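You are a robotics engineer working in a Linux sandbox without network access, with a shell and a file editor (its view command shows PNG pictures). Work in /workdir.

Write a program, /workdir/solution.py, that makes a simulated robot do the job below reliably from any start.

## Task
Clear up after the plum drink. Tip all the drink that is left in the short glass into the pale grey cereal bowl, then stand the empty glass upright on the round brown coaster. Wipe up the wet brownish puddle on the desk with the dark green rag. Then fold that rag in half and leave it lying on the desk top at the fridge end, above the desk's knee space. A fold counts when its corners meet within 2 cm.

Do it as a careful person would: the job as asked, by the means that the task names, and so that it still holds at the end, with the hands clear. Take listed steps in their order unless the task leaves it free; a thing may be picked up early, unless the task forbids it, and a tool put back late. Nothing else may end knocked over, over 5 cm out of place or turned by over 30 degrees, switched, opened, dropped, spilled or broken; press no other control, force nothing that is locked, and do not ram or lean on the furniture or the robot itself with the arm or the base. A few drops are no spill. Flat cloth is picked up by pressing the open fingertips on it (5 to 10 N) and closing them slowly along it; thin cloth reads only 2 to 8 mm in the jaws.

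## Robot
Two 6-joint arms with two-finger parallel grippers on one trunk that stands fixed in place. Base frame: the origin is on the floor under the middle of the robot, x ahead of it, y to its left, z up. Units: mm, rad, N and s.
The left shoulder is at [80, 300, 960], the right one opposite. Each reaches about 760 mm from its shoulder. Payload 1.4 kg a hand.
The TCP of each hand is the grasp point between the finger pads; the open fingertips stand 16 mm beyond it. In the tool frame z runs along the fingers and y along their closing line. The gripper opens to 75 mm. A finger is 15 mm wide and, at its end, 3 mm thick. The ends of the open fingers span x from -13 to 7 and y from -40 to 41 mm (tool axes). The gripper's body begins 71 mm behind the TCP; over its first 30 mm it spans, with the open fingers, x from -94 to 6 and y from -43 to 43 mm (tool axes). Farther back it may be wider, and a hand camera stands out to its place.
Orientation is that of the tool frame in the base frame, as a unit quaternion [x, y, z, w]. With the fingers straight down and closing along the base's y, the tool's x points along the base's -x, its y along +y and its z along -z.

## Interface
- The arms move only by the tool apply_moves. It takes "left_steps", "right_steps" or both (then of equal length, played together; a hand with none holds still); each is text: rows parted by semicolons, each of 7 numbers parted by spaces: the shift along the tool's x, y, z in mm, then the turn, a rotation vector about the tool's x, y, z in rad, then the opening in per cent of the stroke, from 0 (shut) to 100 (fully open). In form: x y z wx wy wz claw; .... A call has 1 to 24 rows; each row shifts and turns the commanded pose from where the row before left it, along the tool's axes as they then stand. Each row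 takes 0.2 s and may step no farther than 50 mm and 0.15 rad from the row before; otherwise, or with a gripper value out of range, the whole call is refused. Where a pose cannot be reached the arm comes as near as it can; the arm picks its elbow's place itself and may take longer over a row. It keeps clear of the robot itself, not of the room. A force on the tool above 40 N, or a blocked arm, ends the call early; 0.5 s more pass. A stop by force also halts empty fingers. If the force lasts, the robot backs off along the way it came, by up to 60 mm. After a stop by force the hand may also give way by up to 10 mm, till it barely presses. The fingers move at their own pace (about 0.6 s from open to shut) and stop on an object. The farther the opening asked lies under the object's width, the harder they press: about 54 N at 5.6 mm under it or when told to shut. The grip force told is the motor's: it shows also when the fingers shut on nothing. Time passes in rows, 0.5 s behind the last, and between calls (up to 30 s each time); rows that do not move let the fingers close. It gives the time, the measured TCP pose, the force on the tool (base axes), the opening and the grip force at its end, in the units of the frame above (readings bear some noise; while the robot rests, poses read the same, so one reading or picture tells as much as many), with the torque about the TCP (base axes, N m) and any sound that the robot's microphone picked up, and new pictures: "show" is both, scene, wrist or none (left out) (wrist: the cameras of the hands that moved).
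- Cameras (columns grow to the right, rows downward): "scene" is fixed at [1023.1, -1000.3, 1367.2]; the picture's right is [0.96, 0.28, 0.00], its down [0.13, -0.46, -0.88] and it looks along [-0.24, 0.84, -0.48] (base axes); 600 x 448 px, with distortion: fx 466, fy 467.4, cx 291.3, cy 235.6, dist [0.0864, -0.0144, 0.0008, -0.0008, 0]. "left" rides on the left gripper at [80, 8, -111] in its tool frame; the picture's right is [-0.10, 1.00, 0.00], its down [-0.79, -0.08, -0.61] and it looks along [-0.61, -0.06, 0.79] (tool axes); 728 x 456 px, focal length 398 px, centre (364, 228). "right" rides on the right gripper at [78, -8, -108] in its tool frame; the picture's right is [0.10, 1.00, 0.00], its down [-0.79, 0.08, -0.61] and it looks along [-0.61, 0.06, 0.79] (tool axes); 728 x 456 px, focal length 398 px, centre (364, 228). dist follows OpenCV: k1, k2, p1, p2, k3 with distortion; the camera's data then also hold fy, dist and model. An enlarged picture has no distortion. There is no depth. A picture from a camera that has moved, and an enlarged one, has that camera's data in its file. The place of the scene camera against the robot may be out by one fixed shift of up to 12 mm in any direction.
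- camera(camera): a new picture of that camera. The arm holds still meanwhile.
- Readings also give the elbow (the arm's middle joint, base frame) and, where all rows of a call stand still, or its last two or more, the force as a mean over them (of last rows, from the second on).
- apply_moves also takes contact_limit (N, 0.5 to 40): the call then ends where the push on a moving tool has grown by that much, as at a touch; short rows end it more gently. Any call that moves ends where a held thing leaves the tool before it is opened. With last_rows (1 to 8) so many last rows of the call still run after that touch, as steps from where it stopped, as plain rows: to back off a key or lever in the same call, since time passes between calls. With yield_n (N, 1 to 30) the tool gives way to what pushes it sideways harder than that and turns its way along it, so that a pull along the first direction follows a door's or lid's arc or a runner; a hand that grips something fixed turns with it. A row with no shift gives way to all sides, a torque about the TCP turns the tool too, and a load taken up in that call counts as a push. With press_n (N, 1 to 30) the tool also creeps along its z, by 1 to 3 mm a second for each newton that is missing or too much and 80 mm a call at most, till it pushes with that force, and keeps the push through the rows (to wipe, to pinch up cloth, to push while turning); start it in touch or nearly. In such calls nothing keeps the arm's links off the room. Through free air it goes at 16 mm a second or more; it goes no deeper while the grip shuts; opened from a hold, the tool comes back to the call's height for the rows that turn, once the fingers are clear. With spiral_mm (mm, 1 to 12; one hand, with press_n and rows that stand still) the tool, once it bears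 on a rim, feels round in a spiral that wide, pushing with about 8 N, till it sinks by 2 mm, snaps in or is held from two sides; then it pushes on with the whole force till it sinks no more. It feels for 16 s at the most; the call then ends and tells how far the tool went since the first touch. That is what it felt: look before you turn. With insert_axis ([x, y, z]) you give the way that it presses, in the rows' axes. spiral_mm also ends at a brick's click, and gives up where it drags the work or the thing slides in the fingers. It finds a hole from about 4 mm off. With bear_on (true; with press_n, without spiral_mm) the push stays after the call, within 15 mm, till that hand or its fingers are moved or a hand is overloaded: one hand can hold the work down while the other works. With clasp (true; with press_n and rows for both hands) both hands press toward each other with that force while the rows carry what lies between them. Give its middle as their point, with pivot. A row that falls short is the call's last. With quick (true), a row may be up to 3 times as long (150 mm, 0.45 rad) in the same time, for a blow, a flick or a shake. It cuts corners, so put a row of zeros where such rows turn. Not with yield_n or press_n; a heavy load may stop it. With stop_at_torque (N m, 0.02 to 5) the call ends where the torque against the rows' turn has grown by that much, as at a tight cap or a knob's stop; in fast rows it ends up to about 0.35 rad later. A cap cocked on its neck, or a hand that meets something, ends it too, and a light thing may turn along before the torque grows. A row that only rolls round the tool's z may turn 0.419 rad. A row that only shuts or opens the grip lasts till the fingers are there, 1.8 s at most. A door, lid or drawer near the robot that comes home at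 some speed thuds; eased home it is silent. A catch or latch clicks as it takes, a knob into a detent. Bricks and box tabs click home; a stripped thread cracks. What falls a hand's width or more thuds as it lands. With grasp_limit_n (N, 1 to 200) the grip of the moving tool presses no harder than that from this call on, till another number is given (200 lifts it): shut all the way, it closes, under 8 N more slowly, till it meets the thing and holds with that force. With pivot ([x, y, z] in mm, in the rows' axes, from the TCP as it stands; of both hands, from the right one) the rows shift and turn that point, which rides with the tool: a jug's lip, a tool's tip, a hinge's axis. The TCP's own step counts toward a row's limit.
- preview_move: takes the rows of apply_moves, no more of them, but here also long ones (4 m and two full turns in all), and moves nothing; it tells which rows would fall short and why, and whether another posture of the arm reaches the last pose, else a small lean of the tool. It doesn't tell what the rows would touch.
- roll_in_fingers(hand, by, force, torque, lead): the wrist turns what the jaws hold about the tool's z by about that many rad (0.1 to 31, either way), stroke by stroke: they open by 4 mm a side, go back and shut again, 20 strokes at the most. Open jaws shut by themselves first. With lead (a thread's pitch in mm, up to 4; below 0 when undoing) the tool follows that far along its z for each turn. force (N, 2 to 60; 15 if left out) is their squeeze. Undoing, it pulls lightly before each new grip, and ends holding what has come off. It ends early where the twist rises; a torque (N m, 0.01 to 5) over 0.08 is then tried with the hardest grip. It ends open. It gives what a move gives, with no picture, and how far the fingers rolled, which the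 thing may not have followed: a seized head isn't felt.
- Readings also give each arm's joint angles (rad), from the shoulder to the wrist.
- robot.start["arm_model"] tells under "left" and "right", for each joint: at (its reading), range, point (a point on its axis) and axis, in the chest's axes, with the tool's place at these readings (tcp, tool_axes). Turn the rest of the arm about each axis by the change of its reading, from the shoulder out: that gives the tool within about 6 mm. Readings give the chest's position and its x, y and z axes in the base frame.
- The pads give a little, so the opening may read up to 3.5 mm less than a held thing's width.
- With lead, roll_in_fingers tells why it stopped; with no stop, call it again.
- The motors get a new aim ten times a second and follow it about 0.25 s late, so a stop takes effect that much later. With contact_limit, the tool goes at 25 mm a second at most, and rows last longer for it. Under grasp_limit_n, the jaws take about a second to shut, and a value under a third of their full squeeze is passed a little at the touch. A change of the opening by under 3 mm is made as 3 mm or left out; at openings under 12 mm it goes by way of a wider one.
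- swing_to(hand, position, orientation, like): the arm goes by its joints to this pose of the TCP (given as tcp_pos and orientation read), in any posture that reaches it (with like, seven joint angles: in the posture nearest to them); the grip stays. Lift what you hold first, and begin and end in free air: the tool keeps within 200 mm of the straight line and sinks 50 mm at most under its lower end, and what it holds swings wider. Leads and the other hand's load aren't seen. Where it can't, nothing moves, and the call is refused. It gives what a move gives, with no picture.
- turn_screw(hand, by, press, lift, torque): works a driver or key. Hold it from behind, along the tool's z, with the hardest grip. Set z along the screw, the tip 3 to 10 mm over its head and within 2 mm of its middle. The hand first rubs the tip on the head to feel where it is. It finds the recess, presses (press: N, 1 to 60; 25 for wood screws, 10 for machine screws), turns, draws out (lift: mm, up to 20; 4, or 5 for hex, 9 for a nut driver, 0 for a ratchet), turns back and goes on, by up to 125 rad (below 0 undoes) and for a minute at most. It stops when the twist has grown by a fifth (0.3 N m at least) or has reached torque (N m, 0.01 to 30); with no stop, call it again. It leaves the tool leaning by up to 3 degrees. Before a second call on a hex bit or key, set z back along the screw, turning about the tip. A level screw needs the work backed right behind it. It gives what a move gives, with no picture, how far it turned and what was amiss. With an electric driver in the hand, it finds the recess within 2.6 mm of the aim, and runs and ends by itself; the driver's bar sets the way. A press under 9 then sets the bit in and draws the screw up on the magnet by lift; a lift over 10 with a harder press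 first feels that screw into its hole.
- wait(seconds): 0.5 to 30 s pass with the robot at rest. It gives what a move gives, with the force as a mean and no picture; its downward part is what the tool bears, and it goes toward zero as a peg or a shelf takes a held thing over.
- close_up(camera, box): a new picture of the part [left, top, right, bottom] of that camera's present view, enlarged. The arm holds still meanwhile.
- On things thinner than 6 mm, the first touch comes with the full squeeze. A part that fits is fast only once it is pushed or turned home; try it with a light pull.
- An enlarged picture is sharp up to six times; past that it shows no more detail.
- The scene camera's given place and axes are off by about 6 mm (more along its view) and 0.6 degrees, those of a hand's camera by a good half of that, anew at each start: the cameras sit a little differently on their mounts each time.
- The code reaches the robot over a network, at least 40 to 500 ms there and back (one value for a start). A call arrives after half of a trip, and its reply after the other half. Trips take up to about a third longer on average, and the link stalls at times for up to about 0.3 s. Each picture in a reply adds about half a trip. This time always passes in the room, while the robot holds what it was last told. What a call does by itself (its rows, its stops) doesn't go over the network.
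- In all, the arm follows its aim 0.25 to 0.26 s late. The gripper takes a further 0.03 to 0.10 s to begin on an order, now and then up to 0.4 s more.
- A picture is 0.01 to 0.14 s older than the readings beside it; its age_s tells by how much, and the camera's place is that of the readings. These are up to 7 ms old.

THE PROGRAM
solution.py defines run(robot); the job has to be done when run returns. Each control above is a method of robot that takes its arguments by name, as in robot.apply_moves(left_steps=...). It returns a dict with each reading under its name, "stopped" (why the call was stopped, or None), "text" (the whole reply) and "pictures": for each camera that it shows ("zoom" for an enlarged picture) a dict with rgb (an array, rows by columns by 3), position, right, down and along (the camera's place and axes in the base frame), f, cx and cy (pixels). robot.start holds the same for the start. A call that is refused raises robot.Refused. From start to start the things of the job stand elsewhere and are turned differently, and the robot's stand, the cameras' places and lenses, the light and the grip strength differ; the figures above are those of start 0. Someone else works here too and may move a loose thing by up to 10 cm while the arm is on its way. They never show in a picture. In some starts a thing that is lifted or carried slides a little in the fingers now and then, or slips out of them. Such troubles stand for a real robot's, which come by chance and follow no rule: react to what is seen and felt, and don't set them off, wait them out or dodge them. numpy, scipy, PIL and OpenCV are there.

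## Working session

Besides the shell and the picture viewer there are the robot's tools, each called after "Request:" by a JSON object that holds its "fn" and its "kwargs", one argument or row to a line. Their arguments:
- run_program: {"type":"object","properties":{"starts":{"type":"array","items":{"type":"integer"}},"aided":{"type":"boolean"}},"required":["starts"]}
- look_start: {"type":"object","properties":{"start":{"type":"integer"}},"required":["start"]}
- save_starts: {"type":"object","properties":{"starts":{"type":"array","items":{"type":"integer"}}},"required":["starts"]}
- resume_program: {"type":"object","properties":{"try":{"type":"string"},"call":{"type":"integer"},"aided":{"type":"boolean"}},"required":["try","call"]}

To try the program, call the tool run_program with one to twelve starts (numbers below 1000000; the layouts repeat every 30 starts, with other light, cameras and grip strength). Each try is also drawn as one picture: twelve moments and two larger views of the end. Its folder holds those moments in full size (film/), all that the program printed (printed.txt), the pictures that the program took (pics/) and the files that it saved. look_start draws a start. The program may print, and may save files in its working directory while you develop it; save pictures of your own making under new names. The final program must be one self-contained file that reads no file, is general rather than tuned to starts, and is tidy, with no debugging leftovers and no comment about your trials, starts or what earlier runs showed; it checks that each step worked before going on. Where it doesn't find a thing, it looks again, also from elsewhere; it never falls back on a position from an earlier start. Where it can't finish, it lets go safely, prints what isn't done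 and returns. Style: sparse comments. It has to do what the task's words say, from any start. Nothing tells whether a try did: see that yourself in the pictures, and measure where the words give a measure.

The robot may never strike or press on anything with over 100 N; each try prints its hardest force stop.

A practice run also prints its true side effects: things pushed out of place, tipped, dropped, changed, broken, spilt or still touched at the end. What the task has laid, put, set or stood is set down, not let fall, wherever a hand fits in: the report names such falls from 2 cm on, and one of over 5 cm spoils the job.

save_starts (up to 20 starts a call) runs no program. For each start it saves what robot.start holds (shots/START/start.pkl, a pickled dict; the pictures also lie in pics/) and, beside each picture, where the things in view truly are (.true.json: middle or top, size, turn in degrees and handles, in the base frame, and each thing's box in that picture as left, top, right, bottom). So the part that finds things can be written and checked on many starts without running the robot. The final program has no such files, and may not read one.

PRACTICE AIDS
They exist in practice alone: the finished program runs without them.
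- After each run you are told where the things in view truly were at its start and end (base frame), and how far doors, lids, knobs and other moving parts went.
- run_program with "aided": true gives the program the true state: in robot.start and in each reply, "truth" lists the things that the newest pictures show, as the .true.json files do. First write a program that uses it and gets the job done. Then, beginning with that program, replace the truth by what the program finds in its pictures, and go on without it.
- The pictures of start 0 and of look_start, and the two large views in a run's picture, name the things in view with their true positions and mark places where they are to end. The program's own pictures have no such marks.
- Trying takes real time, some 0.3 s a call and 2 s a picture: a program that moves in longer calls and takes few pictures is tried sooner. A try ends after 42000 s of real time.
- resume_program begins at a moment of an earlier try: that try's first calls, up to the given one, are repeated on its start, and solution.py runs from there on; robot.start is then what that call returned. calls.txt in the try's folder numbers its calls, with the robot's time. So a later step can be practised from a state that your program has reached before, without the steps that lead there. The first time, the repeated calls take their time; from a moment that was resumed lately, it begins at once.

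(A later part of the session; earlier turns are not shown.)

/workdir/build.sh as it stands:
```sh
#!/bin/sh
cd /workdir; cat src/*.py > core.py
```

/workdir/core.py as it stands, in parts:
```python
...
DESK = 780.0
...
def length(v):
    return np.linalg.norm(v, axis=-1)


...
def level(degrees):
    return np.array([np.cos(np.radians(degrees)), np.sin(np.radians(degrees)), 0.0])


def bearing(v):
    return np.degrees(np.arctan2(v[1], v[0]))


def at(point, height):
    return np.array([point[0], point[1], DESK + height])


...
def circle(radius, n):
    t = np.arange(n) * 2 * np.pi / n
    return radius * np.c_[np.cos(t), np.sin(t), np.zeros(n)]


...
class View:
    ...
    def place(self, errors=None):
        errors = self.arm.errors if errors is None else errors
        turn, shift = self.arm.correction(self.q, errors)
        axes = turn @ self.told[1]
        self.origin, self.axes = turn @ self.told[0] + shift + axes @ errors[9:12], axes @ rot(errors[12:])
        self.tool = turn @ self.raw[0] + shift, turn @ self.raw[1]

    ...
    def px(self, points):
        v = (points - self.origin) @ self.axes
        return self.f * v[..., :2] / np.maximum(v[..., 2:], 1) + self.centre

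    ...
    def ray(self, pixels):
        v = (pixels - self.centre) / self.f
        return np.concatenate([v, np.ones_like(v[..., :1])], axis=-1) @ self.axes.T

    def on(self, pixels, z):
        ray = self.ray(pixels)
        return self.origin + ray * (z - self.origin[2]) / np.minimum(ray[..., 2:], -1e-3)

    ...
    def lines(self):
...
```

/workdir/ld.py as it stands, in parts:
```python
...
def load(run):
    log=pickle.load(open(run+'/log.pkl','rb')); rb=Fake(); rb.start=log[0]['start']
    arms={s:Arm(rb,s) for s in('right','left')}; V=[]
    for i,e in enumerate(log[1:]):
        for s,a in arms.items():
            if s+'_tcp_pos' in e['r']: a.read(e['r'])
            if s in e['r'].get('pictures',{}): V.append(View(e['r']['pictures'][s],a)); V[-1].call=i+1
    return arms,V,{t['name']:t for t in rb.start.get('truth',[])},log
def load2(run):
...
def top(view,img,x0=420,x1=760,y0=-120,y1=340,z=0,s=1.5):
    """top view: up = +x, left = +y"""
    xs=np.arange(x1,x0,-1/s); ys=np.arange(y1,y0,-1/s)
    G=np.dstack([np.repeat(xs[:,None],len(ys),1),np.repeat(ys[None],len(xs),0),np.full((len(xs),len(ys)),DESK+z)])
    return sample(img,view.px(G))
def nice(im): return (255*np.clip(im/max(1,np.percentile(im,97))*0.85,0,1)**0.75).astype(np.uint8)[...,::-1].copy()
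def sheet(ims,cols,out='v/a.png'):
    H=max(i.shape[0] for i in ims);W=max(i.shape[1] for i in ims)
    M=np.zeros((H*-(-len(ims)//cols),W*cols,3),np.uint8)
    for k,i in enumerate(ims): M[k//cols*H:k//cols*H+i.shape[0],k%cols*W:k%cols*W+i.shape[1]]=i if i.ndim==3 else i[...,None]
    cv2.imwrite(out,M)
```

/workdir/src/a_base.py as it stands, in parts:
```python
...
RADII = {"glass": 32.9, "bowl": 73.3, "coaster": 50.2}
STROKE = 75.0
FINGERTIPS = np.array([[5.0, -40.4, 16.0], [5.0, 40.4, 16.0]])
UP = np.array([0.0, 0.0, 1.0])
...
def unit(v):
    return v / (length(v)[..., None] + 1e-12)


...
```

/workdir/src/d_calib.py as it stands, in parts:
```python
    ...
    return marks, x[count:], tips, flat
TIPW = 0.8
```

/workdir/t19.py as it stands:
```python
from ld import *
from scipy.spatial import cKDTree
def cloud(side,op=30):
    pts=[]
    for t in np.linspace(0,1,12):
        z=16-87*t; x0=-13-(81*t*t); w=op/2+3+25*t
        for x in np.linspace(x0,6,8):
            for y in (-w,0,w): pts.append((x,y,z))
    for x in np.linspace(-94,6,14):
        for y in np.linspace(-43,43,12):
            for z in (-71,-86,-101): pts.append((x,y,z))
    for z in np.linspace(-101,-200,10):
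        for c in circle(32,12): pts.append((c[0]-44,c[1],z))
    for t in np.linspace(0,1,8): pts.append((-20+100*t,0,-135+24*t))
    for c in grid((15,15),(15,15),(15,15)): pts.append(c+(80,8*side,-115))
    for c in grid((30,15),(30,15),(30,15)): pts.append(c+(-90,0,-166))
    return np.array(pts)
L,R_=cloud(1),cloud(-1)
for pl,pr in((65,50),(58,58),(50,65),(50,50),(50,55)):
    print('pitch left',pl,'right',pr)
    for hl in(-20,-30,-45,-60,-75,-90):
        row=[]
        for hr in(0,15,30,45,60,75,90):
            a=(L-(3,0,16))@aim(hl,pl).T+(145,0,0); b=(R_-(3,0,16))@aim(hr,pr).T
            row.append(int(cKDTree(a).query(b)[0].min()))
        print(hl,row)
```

View /workdir/start0/pics/000_scene.png

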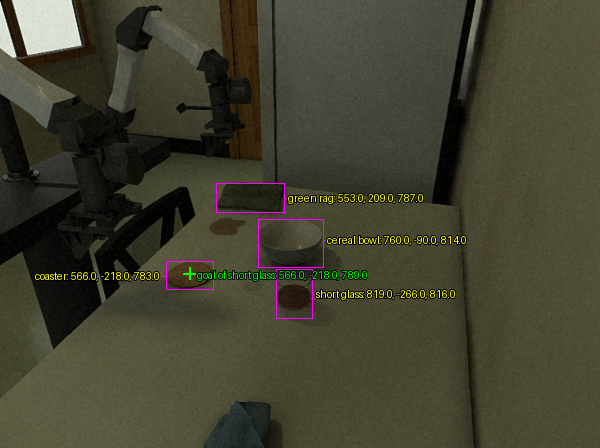

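```bash
cd /workdir; cat shots/3/pics/000_scene.true.json 2>/dev/null | head -80; ls shots/3 shots/3/pics; cat t21.py t23.py
```

```text
{"time_s": 0.0, "things": [{"name": "short glass", "centre": [688.0, -297.0, 816.0], "size": [71.0, 71.0, 72.0], "yaw": 52.0, "tilt": 0, "foot_top_z": [780.0, 852.0], "box": [186, 303, 231, 364]}, {"name": "cereal bowl", "centre": [770.0, -42.0, 814.0], "size": [150.0, 148.0, 68.0], "yaw": -162.0, "tilt": 0, "foot_top_z": [780.0, 848.0], "box": [231, 240, 304, 291]}, {"name": "coaster", "centre": [537.0, -182.0, 783.0], "size": [100.0, 100.0, 6.0], "yaw": -160.0, "tilt": 0, "foot_top_z": [780.0, 786.0], "box": [111, 301, 167, 331]}, {"name": "green rag", "centre": [553.0, 209.0, 787.0], "corners": [[658.0, 140.0, 784.0], [625.0, 303.0, 783.0], [446.0, 281.0, 783.0], [481.0, 112.0, 791.0]], "top_z": 793.0, "own_corners": [[446.0, 281.0, 783.0], [449.0, 266.0, 790.0], [626.0, 300.0, 790.0], [625.0, 303.0, 783.0]], "lies_open": 0.53, "box": [151, 221, 227, 252]}, {"name": "desk top fridge end", "top": [790.0, -90.0, 780.0], "size": [740.0, 660.0], "yaw": -90.0}, {"name": "wide desk drawer", "centre": [652.0, -76.0, 670.0], "handles": [[430.0, -76.0, 698.0]], "moves": "slides", "axis": [-1.0, 0.0, 0.0], "now": 0.0, "shut_open": [0.0, 340.0]}]}shots/3:
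pics
start.pkl

shots/3/pics:
000_left.json
000_left.png
000_left.true.json
000_right.json
000_right.png
000_right.true.json
000_scene.json
000_scene.png
000_scene.true.json
from ld import *
from scipy.spatial import cKDTree
exec(open('t19.py').read().split('L,R_=')[0])
L,R_=cloud(1,4),cloud(-1,4)
for n in (1,25):
    log=pickle.load(open(f'runs/015_start{n}/log.pkl','rb'))
    for i,e in enumerate(log):
        r=e.get('r',{})
        if 'left_tcp_pos' in r and i>18:
            T={s:(np.array(r[s+'_tcp_pos']),Rotation.from_quat(r[s+'_orientation']).as_matrix()) for s in('left','right')}
            a=L@T['left'][1].T+T['left'][0]; b=R_@T['right'][1].T+T['right'][0]
            d,j=cKDTree(a).query(b); k=d.argmin()
            hp=lambda R:(round(bearing(R[:,2])),round(np.degrees(np.arcsin(-R[2,2]))))
            print(n,i,r['time'],round(d[k]),L[j[k]].round(),R_[k].round(),hp(T['left'][1]),hp(T['right'][1]),'STOP' if r['stopped'] or any('reach' in x for x in r) else '',r['left_opening'],r['left_grasp_force'],r['right_opening'],r['right_grasp_force'])
    print(log[28]['kw'] if n==25 else '',log[29]['kw'])
from ld import *
HAND=np.array([(-3,-40,8,10),(-3,40,8,10),(-12,-48,-30,20),(-12,48,-30,20),(-20,-45,-65,28),(-20,45,-65,28),(-72,-25,-86,30),(-72,25,-86,30),(-44,0,-140,38),(-70,0,-175,50),(80,0,-113,24)],float)
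def clear(p,R,cyls):
    c=p+HAND[:,:3]@R.T; best=(c[:,2]-DESK-HAND[:,3]).min()
    for m,rad,h in cyls:
        d=np.hypot(np.maximum(length(c[:,:2]-m[:2])-rad,0),np.maximum(c[:,2]-DESK-h,0))-HAND[:,3]; best=min(best,d.min())
    return best
for n in (0,2,3,7,8,10,16,25,27):
    rb=Fake(); rb.start=pickle.load(open(f'shots/{n}/start.pkl','rb')); r=Arm(rb,'right')
    import json
    T={t['name']:t for t in json.load(open(f'shots/{n}/pics/000_scene.true.json'))['things']}
    G,B,C=(np.array(T[k]['centre']) for k in('short glass','cereal bowl','coaster'))
    S=np.array([60,-300,0]); h=bearing(G-S)
    ok=[p for p in(25,28,30,32,35,38,40) if r.reaches([(at(G,50),aim(h,p)),(at(G,130),aim(h,p))])]
    okc=[p for p in(25,28,30,32,35,38,40) if r.reaches([(at(C,130),aim(bearing(C-S),p)),(at(C,56),aim(bearing(C-S),p))])]
    print(n,'grasp',ok,'clear',round(clear(at(G,50),aim(h,32),[(B,75,68)])),'place',okc)
    for p in(30,35):
      res=[]
      for dh in(-20,0,15,30,45,60):
        for be in(45,60,75,90,-60,-75,-90):
            hh=bearing(B-S)+dh*np.sign(be); a=level(hh+be); R0=aim(hh,p)
            for H in(95,105,115,125,140):
                poses=[]
                for t in(0,30,55,75,95,118):
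                    Q=rot(np.radians(t)*np.cross(UP,a)); lip=at(B-15*a,H+max(0,62*np.cos(np.radians(t))**2))
                    poses.append((lip-Q@(33*a+22*UP),Q@R0))
                if min(clear(*x,[(B,75,68)]) for x in poses)>15: break
            if r.reaches(poses): res.append((H,dh,be))
      print('   pour',p,sorted(res)[:8],len(res))
```

```bash
cd /workdir; sed -i 's/^TIPW = 0.8/TIPW = 3/' src/d_calib.py; ./build.sh; cat t26.py; cat > t30.py <<'E'
from ld import *
ims=[]
for n in (1,16,25,38):
    arms,V,log=load2(f'runs/017_start{n}')
    R=[v for v in V if v.arm.side=='right']
    print(n,[(v.call,v.origin.round().tolist()) for v in R][:6])
    for v in (R[1],R[4],R[5],R[-3]):
        ims.append(cv2.resize(nice(v.rgb)[::-1,::-1][60:400,140:590],None,fx=.8,fy=.8))
sheet(ims,4)
E
python3 t30.py
```

```text
from ld import *
np.set_printoptions(precision=1)
def band(view,near):
    c=view.px(at(near,26)); size=view.f*35/length(at(near,26)-view.origin)
    m=(view.red>0.3)&(view.light<0.6)&(view.free>0)
    n,lab,st,cen=cv2.connectedComponentsWithStats(cv2.morphologyEx(m.astype(np.uint8),cv2.MORPH_CLOSE,np.ones((3,9))))
    ks=[k for k in range(1,n) if st[k,4]>0.2*size**2 and length(cen[k]-c)<size]
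    if not ks: return None
    k=max(ks,key=lambda k:st[k,4]); px=np.argwhere(lab==k)[:,::-1]
    pts=view.ray(px.astype(float)); h=bearing(near-view.origin); b=np.degrees(np.arctan2(pts@level(h+90),pts@level(h)))
    lo,hi=b.min(),b.max(); d=35/np.sin(np.radians(hi-lo)/2)
    return at(view.origin+d*level(h+(lo+hi)/2),0),np.median(view.red[lab==k]),np.median(view.light[lab==k]),np.median(view.blue[lab==k])
for n in(1,38,25):
    arms,V,log=load2(f'runs/017_start{n}'); G=at([t for t in log[0]['start']['truth'] if t['name']=='short glass'][0]['centre'],0)
    for k in(0,1,2,3):
        v=V[k]; b=band(v,G); t=time.time()
        c,s=fit_ring(v,'glass',at(b[0],72)+grid((10,2),(3,.75),(6,.75)),True)
        h=bearing(G-v.origin); F=np.array([level(h),level(h+90),UP])
        print(n,k,'band',F@(b[0]-G),np.array(b[1:])*100,'ring',F@(c-G),round(s,2),round(time.time()-t,2))
    v=V[17]; print('end',find_rim(v,'glass',v.T['short glass']['centre'],True),v.score,find_rim(v,'coaster'),v.score,v.T['short glass']['centre'],v.T['coaster']['centre'])
    v=V[14]; print('left',find_rim(v,'coaster'),v.score, find_rim(V[6],'bowl'),V[6].score,V[6].T['cereal bowl']['centre'])
1 [(2, [422.0, -279.0, 970.0]), (6, [500.0, -272.0, 822.0]), (9, [543.0, -268.0, 821.0]), (11, [578.0, -266.0, 820.0]), (14, [579.0, -266.0, 820.0]), (18, [522.0, -270.0, 900.0])]
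16 []Traceback (most recent call last):
  File "/workdir/t30.py", line 7, in <module>
    for v in (R[1],R[4],R[5],R[-3]):
              ~^^^
IndexError: list index out of range
```

View /workdir/v/a.png

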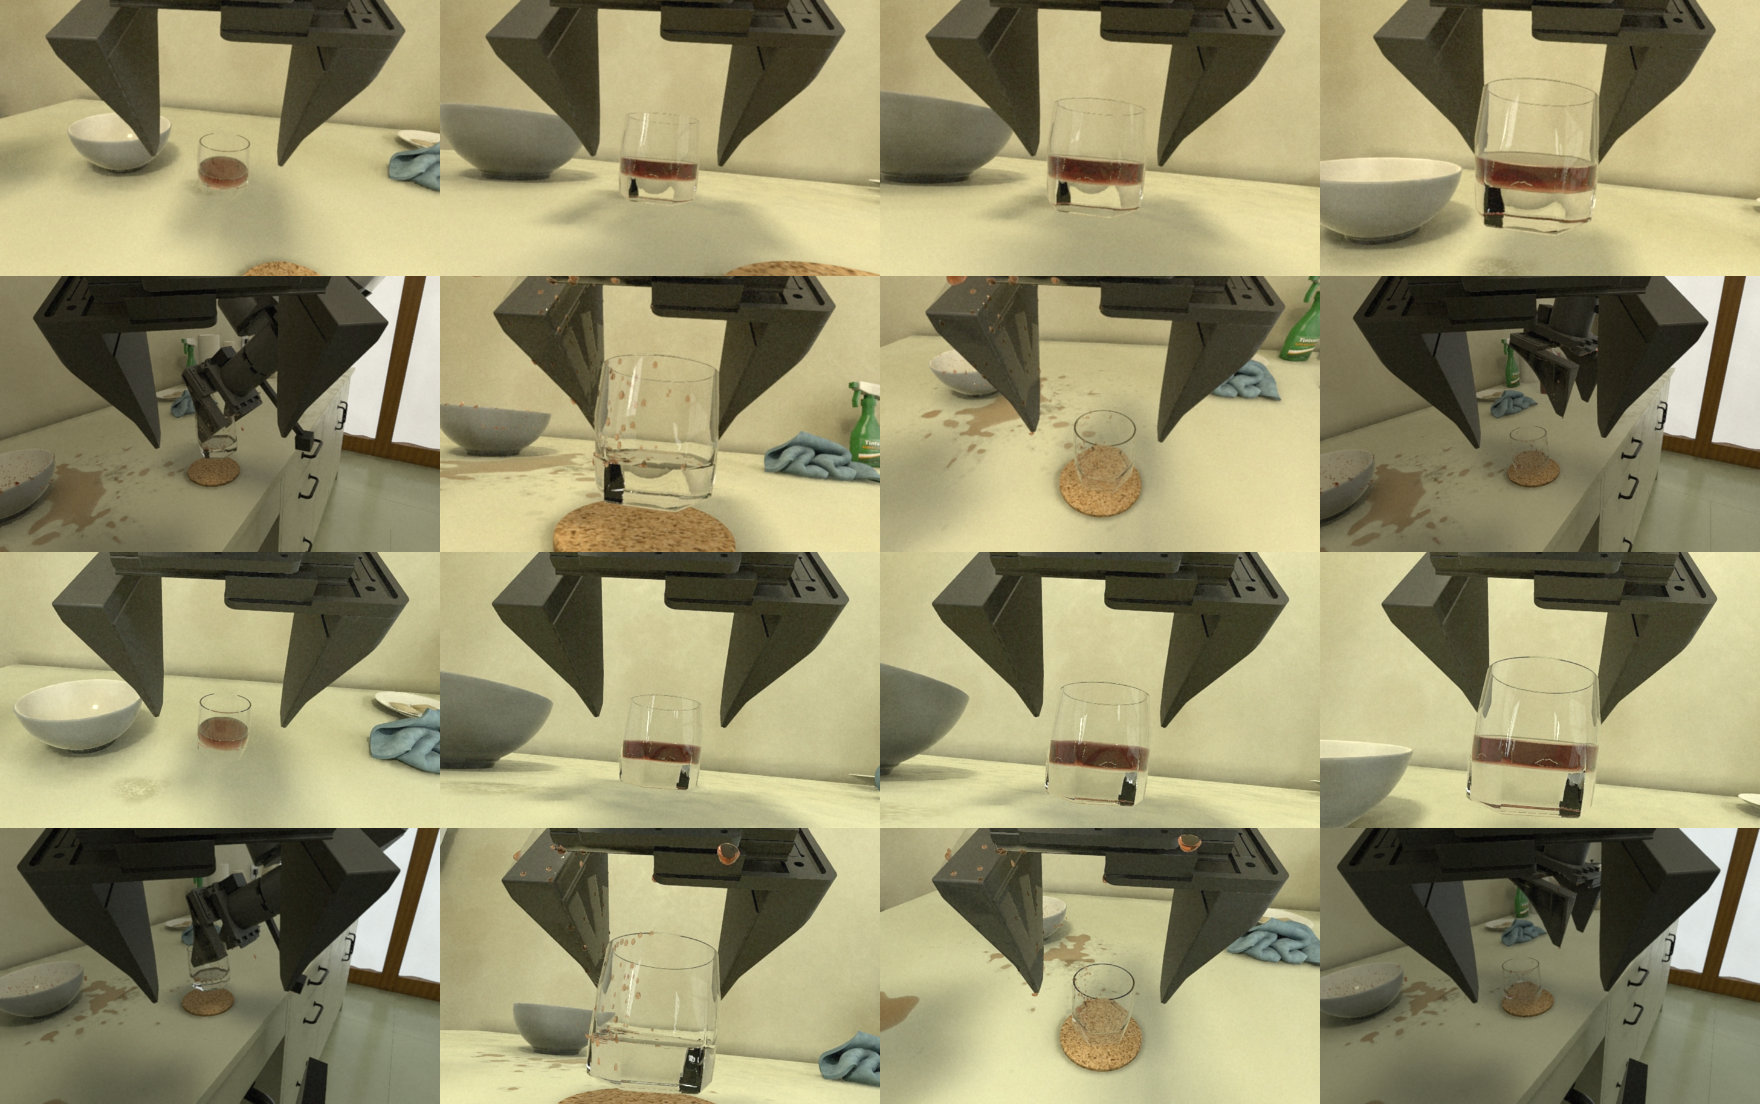

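```bash
cd /workdir; cat > t31.py <<'E'
from ld import *
np.set_printoptions(precision=1)
def band(view,near,thr):
    c=view.px(at(near,26)); size=view.f*35/length(at(near,26)-view.origin)
    m=(view.red>thr)&(view.free>0)
    n,lab,st,cen=cv2.connectedComponentsWithStats(cv2.morphologyEx(m.astype(np.uint8),cv2.MORPH_CLOSE,np.ones((3,9))))
    ks=[k for k in range(1,n) if st[k,4]>0.2*size**2 and length(cen[k]-c)<size]
    if not ks: return None
    k=max(ks,key=lambda k:st[k,4]); px=np.argwhere(lab==k)[:,::-1]
    pts=view.ray(px.astype(float)); h=bearing(near-view.origin); b=np.degrees(np.arctan2(pts@level(h+90),pts@level(h)))
    lo,hi=b.min(),b.max(); D=length((near-view.origin)[:2])
    return np.array([D, D*np.sin(np.radians(hi-lo)/2), D*np.radians((lo+hi)/2)])
ims=[]
for n in(1,38,25):
    arms,V,log=load2(f'runs/017_start{n}'); G=at([t for t in log[0]['start']['truth'] if t['name']=='short glass'][0]['centre'],0)
    for k in(1,2,3):
        v=V[k]
        print(n,k,*[band(v,G,t) for t in(.08,.12,.16,.22,.3)])
    v=V[1]; u,w=v.px(at(G,36)).astype(int)
    for im in (nice(v.rgb),np.clip(v.red*400+60,0,255).astype(np.uint8),np.clip(v.light/cv2.GaussianBlur(v.light,(0,0),3)*600-450,0,255).astype(np.uint8)):
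        ims.append(cv2.resize(im[w-90:w+90,u-100:u+100][::-1,::-1],None,fx=2,fy=2))
sheet(ims,3)
E
python3 t31.py
```

```text
1 1 [221.2  34.9   2.1] [221.2  34.1   2.2] [221.2  33.6   2.2] [221.2  32.8   1.9] [221.2  30.8   1.5]
1 2 [178.3  34.6   2.5] [178.3  34.2   2.5] [178.3  33.8   2.5] [178.3  32.9   2.1] [178.3  30.5   2.1]
1 3 [143.2  34.6   2. ] [143.2  34.    2. ] [143.2  33.8   1.9] [143.2  32.5   2.1] [143.2  30.8   2.1]
38 1 [225.5  35.    0.1] [225.5  34.3   0.4] [225.5  34.1   0.4] [225.5  33.7   0.4] [225.5  32.7   0.5]
38 2 [178.5  34.8   0. ] [178.5  34.4   0. ] [178.5  34.1   0.1] [178.5  33.5   0.4] [178.5  31.6   1.7]
38 3 [142.   34.7  -0.1] [142.   34.4  -0.2] [142.   34.    0.1] [142.   33.4   0.2] [142.   29.5   1.9]
25 1 [224.4  34.6   0.6] [224.4  34.1   0.7] [224.4  33.7   0.8] [224.4  33.3   0.9] [224.4  31.4   1.7]
25 2 [181.2  34.8   1.1] [181.2  34.4   1.1] [181.2  34.    1.2] [181.2  33.4   1.5] [181.2  29.8   3.7]
25 3 [143.6  34.7   1.3] [143.6  34.4   1.4] [143.6  33.9   1.6] [143.6  33.1   2.1] [143.6  29.4   3.2]
```

View /workdir/v/a.png

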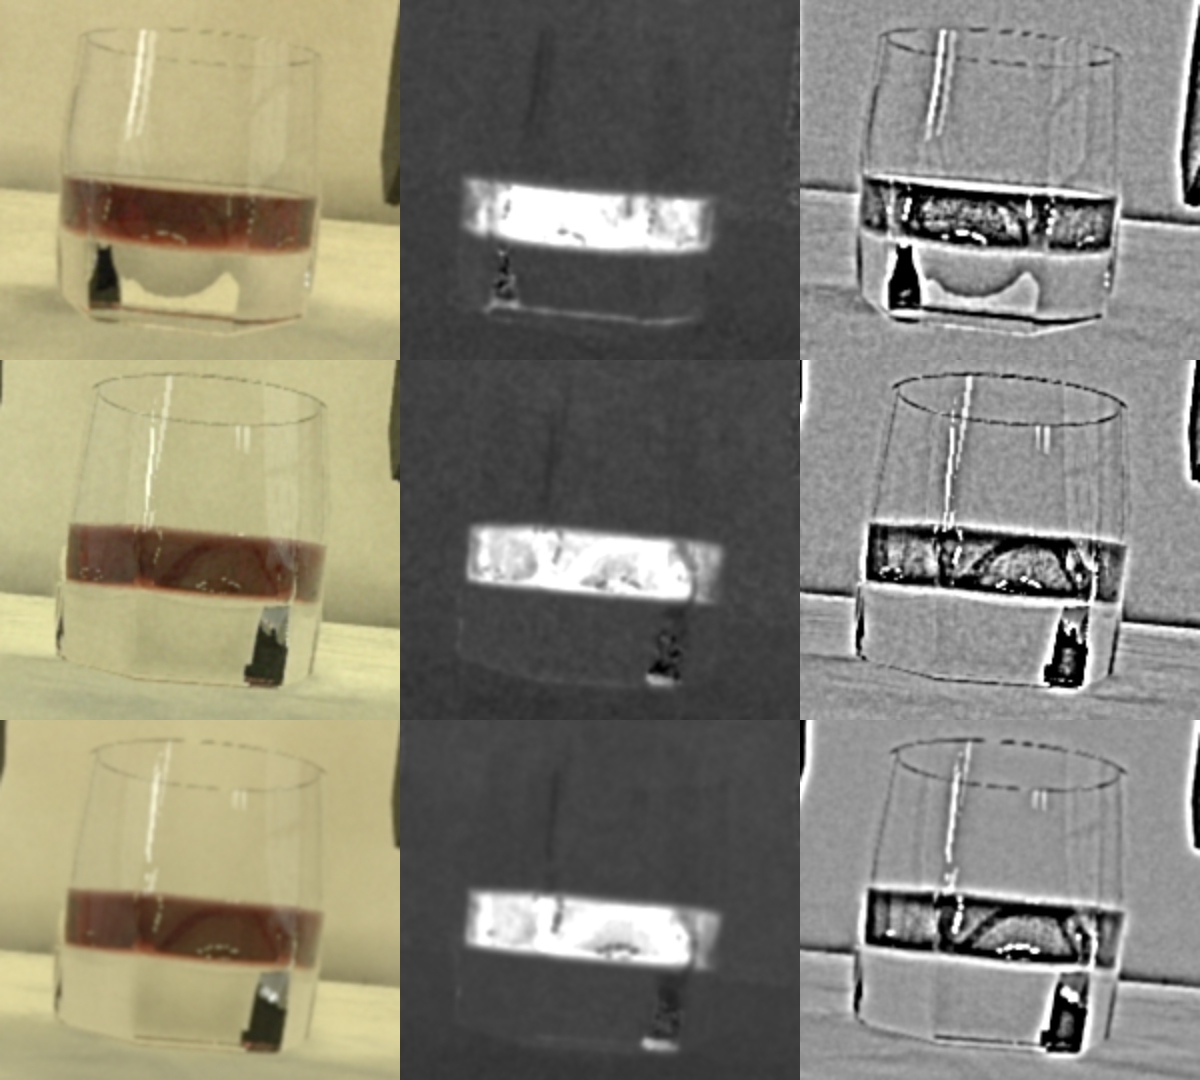

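```bash
cd /workdir; cat > t32.py <<'E'
from ld import *
ims=[]
for n in (1,25,38,5):
    arms,V,log=load2(f'runs/016_start{n}')
    L=[v for v in V if v.arm.side=='left'][-3:]
    for v in L:
        im=top(v,v.rgb,x0=410,x1=690,y0=10,y1=290,z=7,s=1.6); im=nice(np.minimum(im,np.percentile(im,60)*2))
        for k,c in enumerate(v.T['green rag']['own_corners']):
            u=v.on(v.px(np.array(c)),DESK+7); cv2.circle(im,(int((290-u[1])*1.6),int((690-u[0])*1.6)),3,(0,0,255) if k in(1,2) else (255,0,0),1)
        ims.append(im)
    if n==25: break
for n in (1,25):
    arms,V,log=load2(f'runs/016_start{n}')
    L=[v for v in V if v.arm.side=='left'][-3:]
    for v in L: ims.append(cv2.resize(nice(v.rgb)[::-1,::-1],None,fx=.615,fy=.615))
sheet(ims,3)
E
python3 t32.py
```

```text
(no output)
```

View /workdir/v/a.png

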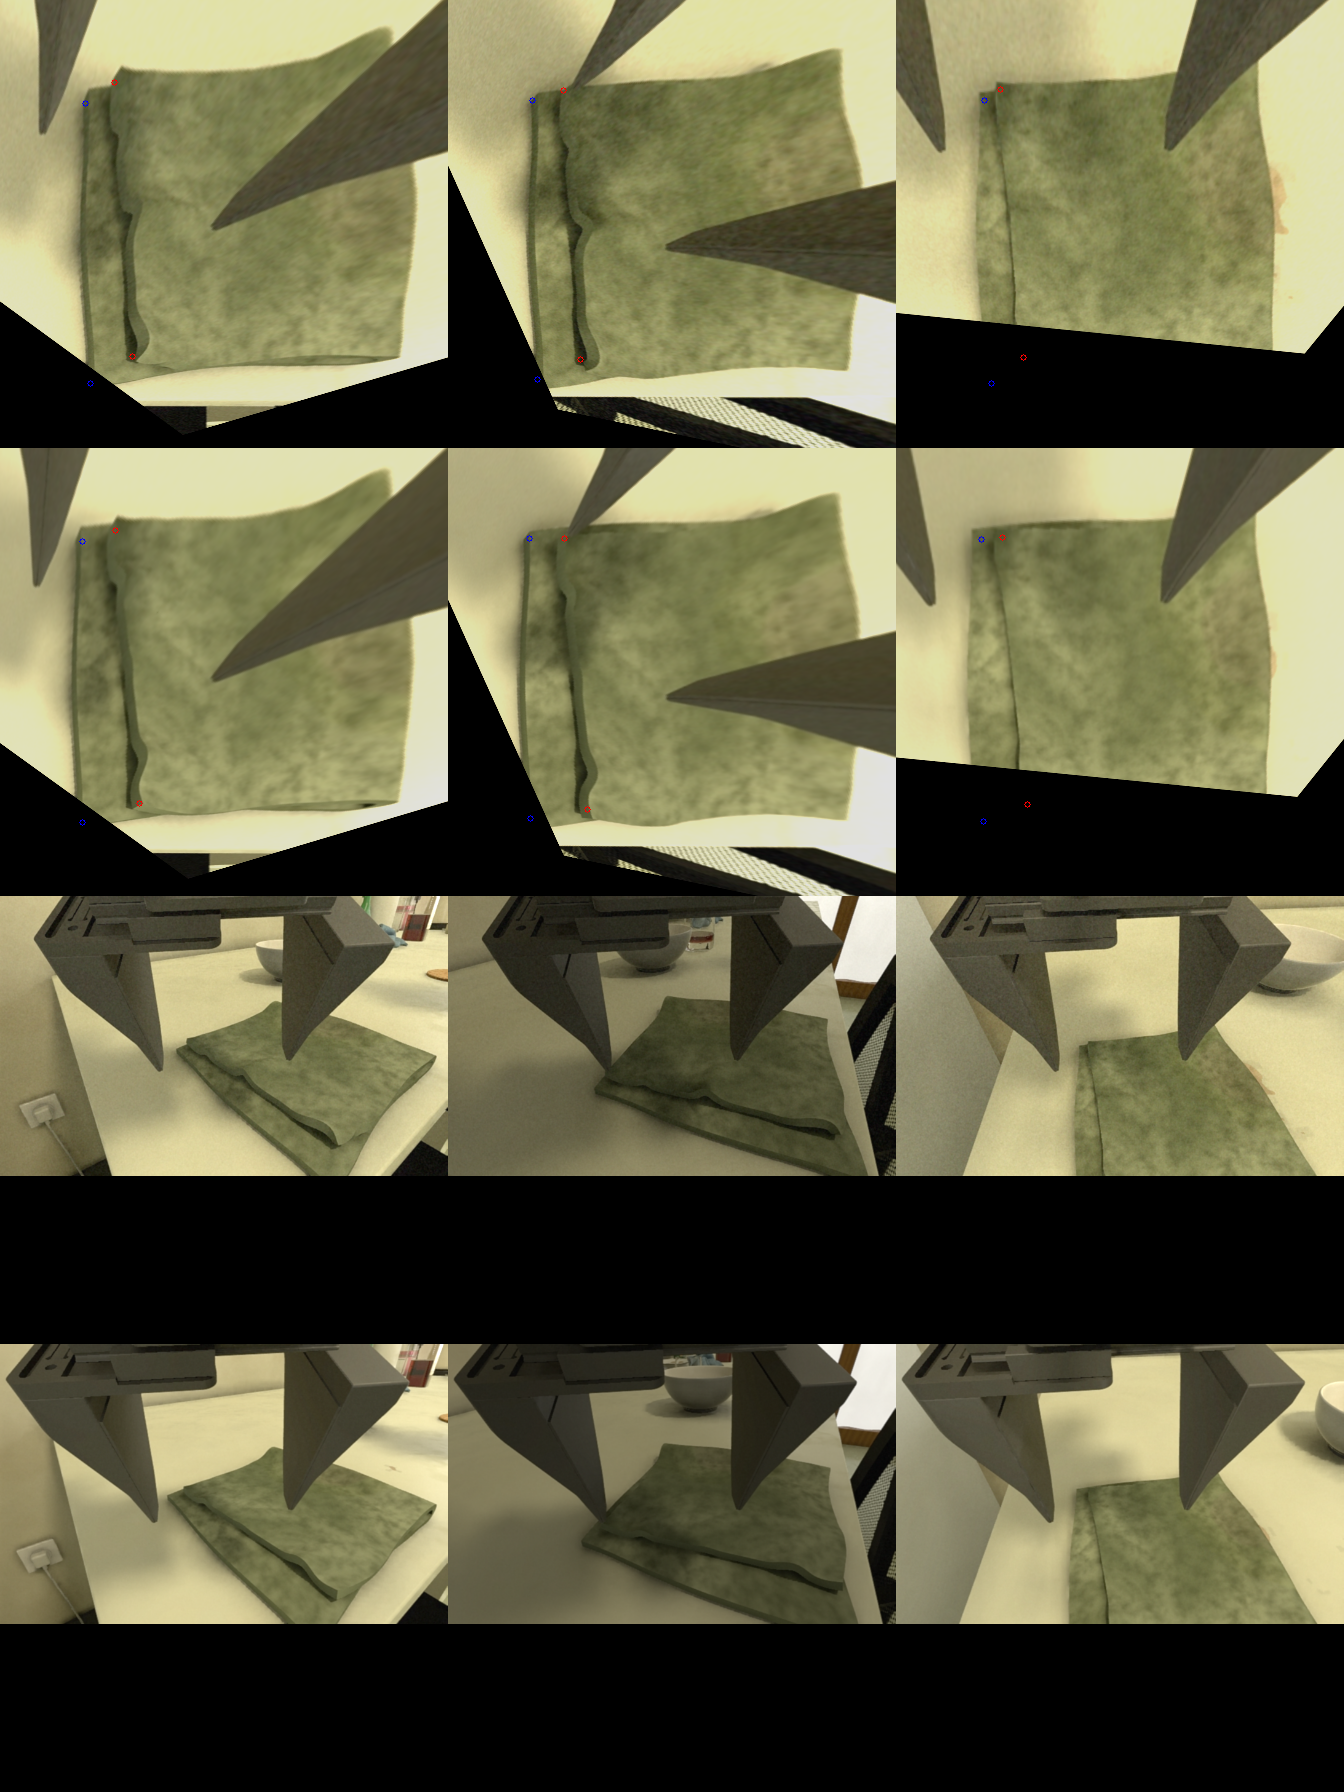

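```bash
cd /workdir; cat > t33.py <<'E'
from ld import *
np.set_printoptions(precision=1)
def survey(n):
    arms,V,T,log=load(f'runs/007_start{n}'); c=pickle.load(open(f'cal/{n}.pkl','rb'))
    for s,a in arms.items(): a.errors=c['errors'][s]
    for v in V: v.place(); v.survey()
    return arms,V,T
if __name__=='__main__':
  ims=[]
  for n in (1,5,9,10,13,16,25,38):
    arms,V,T=survey(n)
    segs=[]
    for v in V:
        e=v.lines()
        if len(e): 
            ok=(v.ray(e)[...,2]<-0.15).all(1); segs+=list(v.on(e[ok],DESK))
    segs=np.array(segs); d=np.abs(segs[:,0]-segs[:,1]); m=segs.mean(1)
    f=sorted((int(a[0]),int(b[1])) for a,b in zip(m,d) if b[0]<0.05*b[1] and 380<a[0]<700 and -500<a[1]<400)
    l=sorted((int(a[1]),int(b[0])) for a,b in zip(m,d) if b[1]<0.05*b[0] and 100<a[1]<480 and 400<a[0]<1200)
    print(n,T['desk top fridge end']['top'],T['green rag']['centre'],'\n  F',f[-12:],'\n  L',l[:9])
    if n in (1,13):
        for k in (1,3,11,13): 
            v=V[k]; ims.append(nice(top(v,v.rgb,x0=380,x1=800,y0=-80,y1=420,s=.8)))
            ims.append(np.clip(top(v,v.light*v.free,x0=380,x1=800,y0=-80,y1=420,s=.8)*255,0,255).astype(np.uint8))
  sheet(ims,4)
E
python3 t33.py
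```

```text
1 [790.0, -90.0, 780.0] [553.0, 209.0, 787.0] 
  F [(439, 374), (440, 134), (440, 244), (440, 404), (441, 192), (441, 342), (441, 648), (442, 324), (443, 363), (444, 55), (446, 54), (608, 49)] 
  L [(311, 291), (314, 306), (322, 411), (323, 336), (323, 339), (325, 93), (325, 182), (326, 146), (327, 140)]
5 [790.0, -140.0, 780.0] [553.0, 159.0, 787.0] 
  F [(435, 313), (437, 157), (438, 327), (439, 287), (440, 154), (440, 181), (440, 218), (441, 400), (441, 586), (443, 286), (443, 313), (445, 64)] 
  L [(263, 288), (264, 161), (271, 355), (271, 368), (273, 471), (274, 131), (275, 402), (275, 719), (277, 198)]
9 [790.0, -40.0, 780.0] [553.0, 259.0, 787.0] 
  F [(438, 365), (440, 684), (442, 199), (442, 274), (442, 339), (442, 471), (443, 484), (444, 179), (444, 308), (445, 104), (445, 323), (446, 69)] 
  L [(368, 285), (369, 449), (371, 215), (372, 275), (373, 289), (375, 454), (378, 77)]
10 [790.0, -140.0, 780.0] [553.0, 159.0, 787.0] 
  F [(434, 76), (435, 156), (435, 245), (437, 565), (438, 270), (440, 299), (440, 334), (441, 148), (441, 611), (442, 345), (443, 347), (637, 87)] 
  L [(263, 233), (274, 361), (275, 296), (275, 431), (277, 238), (277, 346), (278, 126), (279, 91), (281, 511)]
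13 [840.0, -90.0, 780.0] [603.0, 209.0, 787.0] 
  F [(489, 464), (489, 667), (490, 581), (491, 61), (491, 116), (491, 364), (491, 365), (491, 706), (492, 108), (492, 573), (493, 543), (530, 56)] 
  L [(316, 227), (322, 388), (323, 144), (324, 168), (324, 347), (325, 556), (326, 345), (326, 494), (327, 83)]
16 [790.0, -40.0, 780.0] [553.0, 259.0, 787.0] 
  F [(435, 312), (438, 65), (439, 386), (440, 279), (441, 143), (441, 155), (441, 688), (442, 180), (442, 244), (442, 326), (443, 187), (444, 288)] 
  L [(361, 237), (369, 311), (369, 356), (369, 443), (370, 214), (371, 129), (372, 127), (372, 448), (374, 77)]
25 [790.0, -90.0, 780.0] [553.0, 209.0, 787.0] 
  F [(433, 93), (434, 68), (434, 294), (439, 236), (439, 329), (439, 359), (440, 323), (441, 192), (441, 652), (443, 323), (443, 394), (673, 96)] 
  L [(316, 241), (325, 406), (327, 300), (328, 329), (329, 232), (329, 423), (330, 184), (331, 111), (332, 486)]Traceback (most recent call last):
  File "/workdir/t33.py", line 20, in <module>
    print(n,T['desk top fridge end']['top'],T['green rag']['centre'],'\n  F',f[-12:],'\n  L',l[:9])
            ~^^^^^^^^^^^^^^^^^^^^^^^
KeyError: 'desk top fridge end'
```

View /workdir/v/a.png

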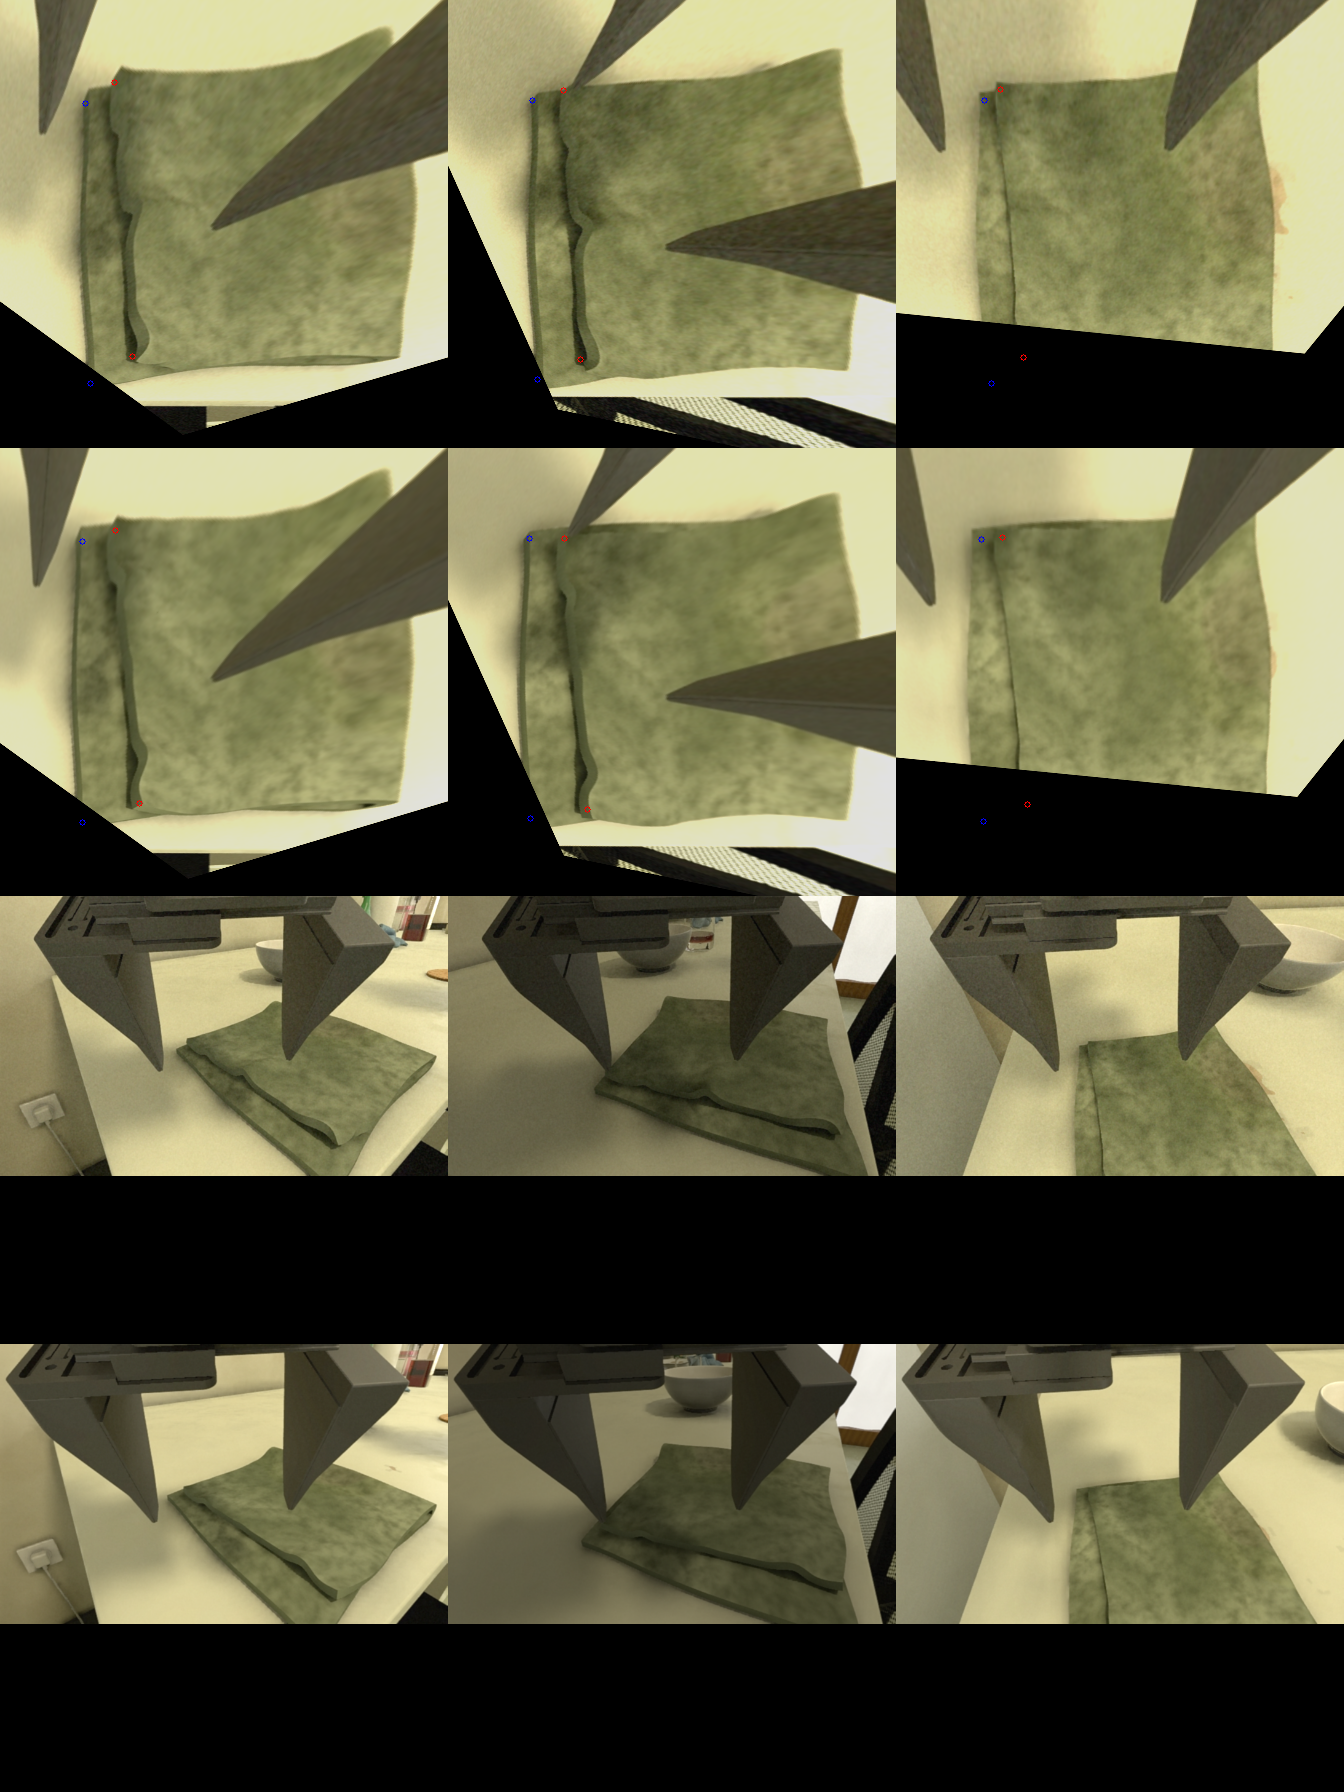

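```bash
cd /workdir; cat > src/e_rag.py <<'E'


def desk_edges(views):
    """The x of the desk's front edge and the y of its left edge: the innermost long lines round its top."""
    ends = [view.on(ends, DESK) for view in views for ends in view.lines() if (view.ray(ends)[:, 2] < -0.15).all()]
    middle, span = np.mean(ends, axis=1), np.abs(np.diff(ends, axis=1)[:, 0])
    long = length(span) > 220
    front = middle[long & (span[:, 0] < 0.05 * span[:, 1]) & (np.abs(middle[:, 0] - 480) < 150), 0]
    left = middle[long & (span[:, 1] < 0.05 * span[:, 0]) & (middle[:, 1] > 150) & (middle[:, 0] > 450), 1]
    if not len(front) or not len(left):
        return None
    return np.median(front[front > front.max() - 15]), np.median(left[left < left.min() + 20])


def rag_outline(view, edges):
    """Points along the rag's foot on the desk, and which of them are real edges."""
    inside = (view.ground[..., 0] > edges[0] + 3) & (view.ground[..., 1] < edges[1] - 2) & view.near
    green = cv2.GaussianBlur(view.red, (0, 0), 3) < -0.045
    around = cv2.dilate(cv2.blur(view.light, (3, 3)), np.ones((11, 11)))
    dark = inside & ((view.light < 0.42) | (view.light < 0.66 * around) & (view.light < 0.7))
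    dark = cv2.morphologyEx(dark.astype(np.uint8), cv2.MORPH_OPEN, np.ones((3, 3))) > 0
    blobs = [blob for blob in view.blobs(dark, least=800) if green[blob].mean() > 0.3 and np.median(view.blue[blob]) < 0.2]
    if not blobs:
        return None
    blob = max(blobs, key=lambda blob: (blob & green).sum())
    pixels = max(cv2.findContours(blob.astype(np.uint8), cv2.RETR_EXTERNAL, cv2.CHAIN_APPROX_NONE)[0], key=len)[:, 0]
    real = cv2.erode(inside.astype(np.uint8), np.ones((5, 5)))[pixels[:, 1], pixels[:, 0]] > 0
    points = view.on(pixels, DESK + 6)
    out = np.cross(unit(np.roll(points, -6, axis=0) - np.roll(points, 6, axis=0)), UP)
    out *= np.sign(np.sum(out * (points - points.mean(axis=0))))
    far = np.sum(out * (points - view.origin), axis=1) > 0
    points = np.where(far[:, None], view.on(pixels, DESK + 2 * LAYER), view.on(pixels, DESK + 1))
    points[:, 2] = DESK
    return points, real
E
sed -i 's/^STROKE = 75.0/LAYER = 6.5\nSTROKE = 75.0/' src/a_base.py; ./build.sh
cat > t34.py <<'E'
from t33 import *
ims=[]
for n in (1,13,25,5):
    arms,V,T=survey(n); E=desk_edges(V); print(n,E)
    for k in (1,3,11,13):
        v=V[k]; im=nice(top(v,v.rgb,x0=400,x1=760,y0=20,y1=380,s=1,z=3)); o=rag_outline(v,E)
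        if o is not None:
            for p,r in zip(*o): im[np.clip(int(760-p[0]),0,359),np.clip(int(380-p[1]),0,359)]=(0,0,255) if r else (255,0,0)
        for c in T['green rag']['corners']: cv2.circle(im,(int(380-c[1]),int(760-c[0])),3,(255,255,0),1)
        ims.append(im)
sheet(ims,4)
E
python3 t34.py && echo ok
```

```text
1 (np.float64(440.45822698467106), np.float64(323.1641278040794))
13 (np.float64(501.10739769171494), np.float64(325.7079204112144))
25 (np.float64(440.47932813154574), np.float64(328.9819680848839))
5 (np.float64(440.5227154312777), np.float64(275.377945655262))
ok
```

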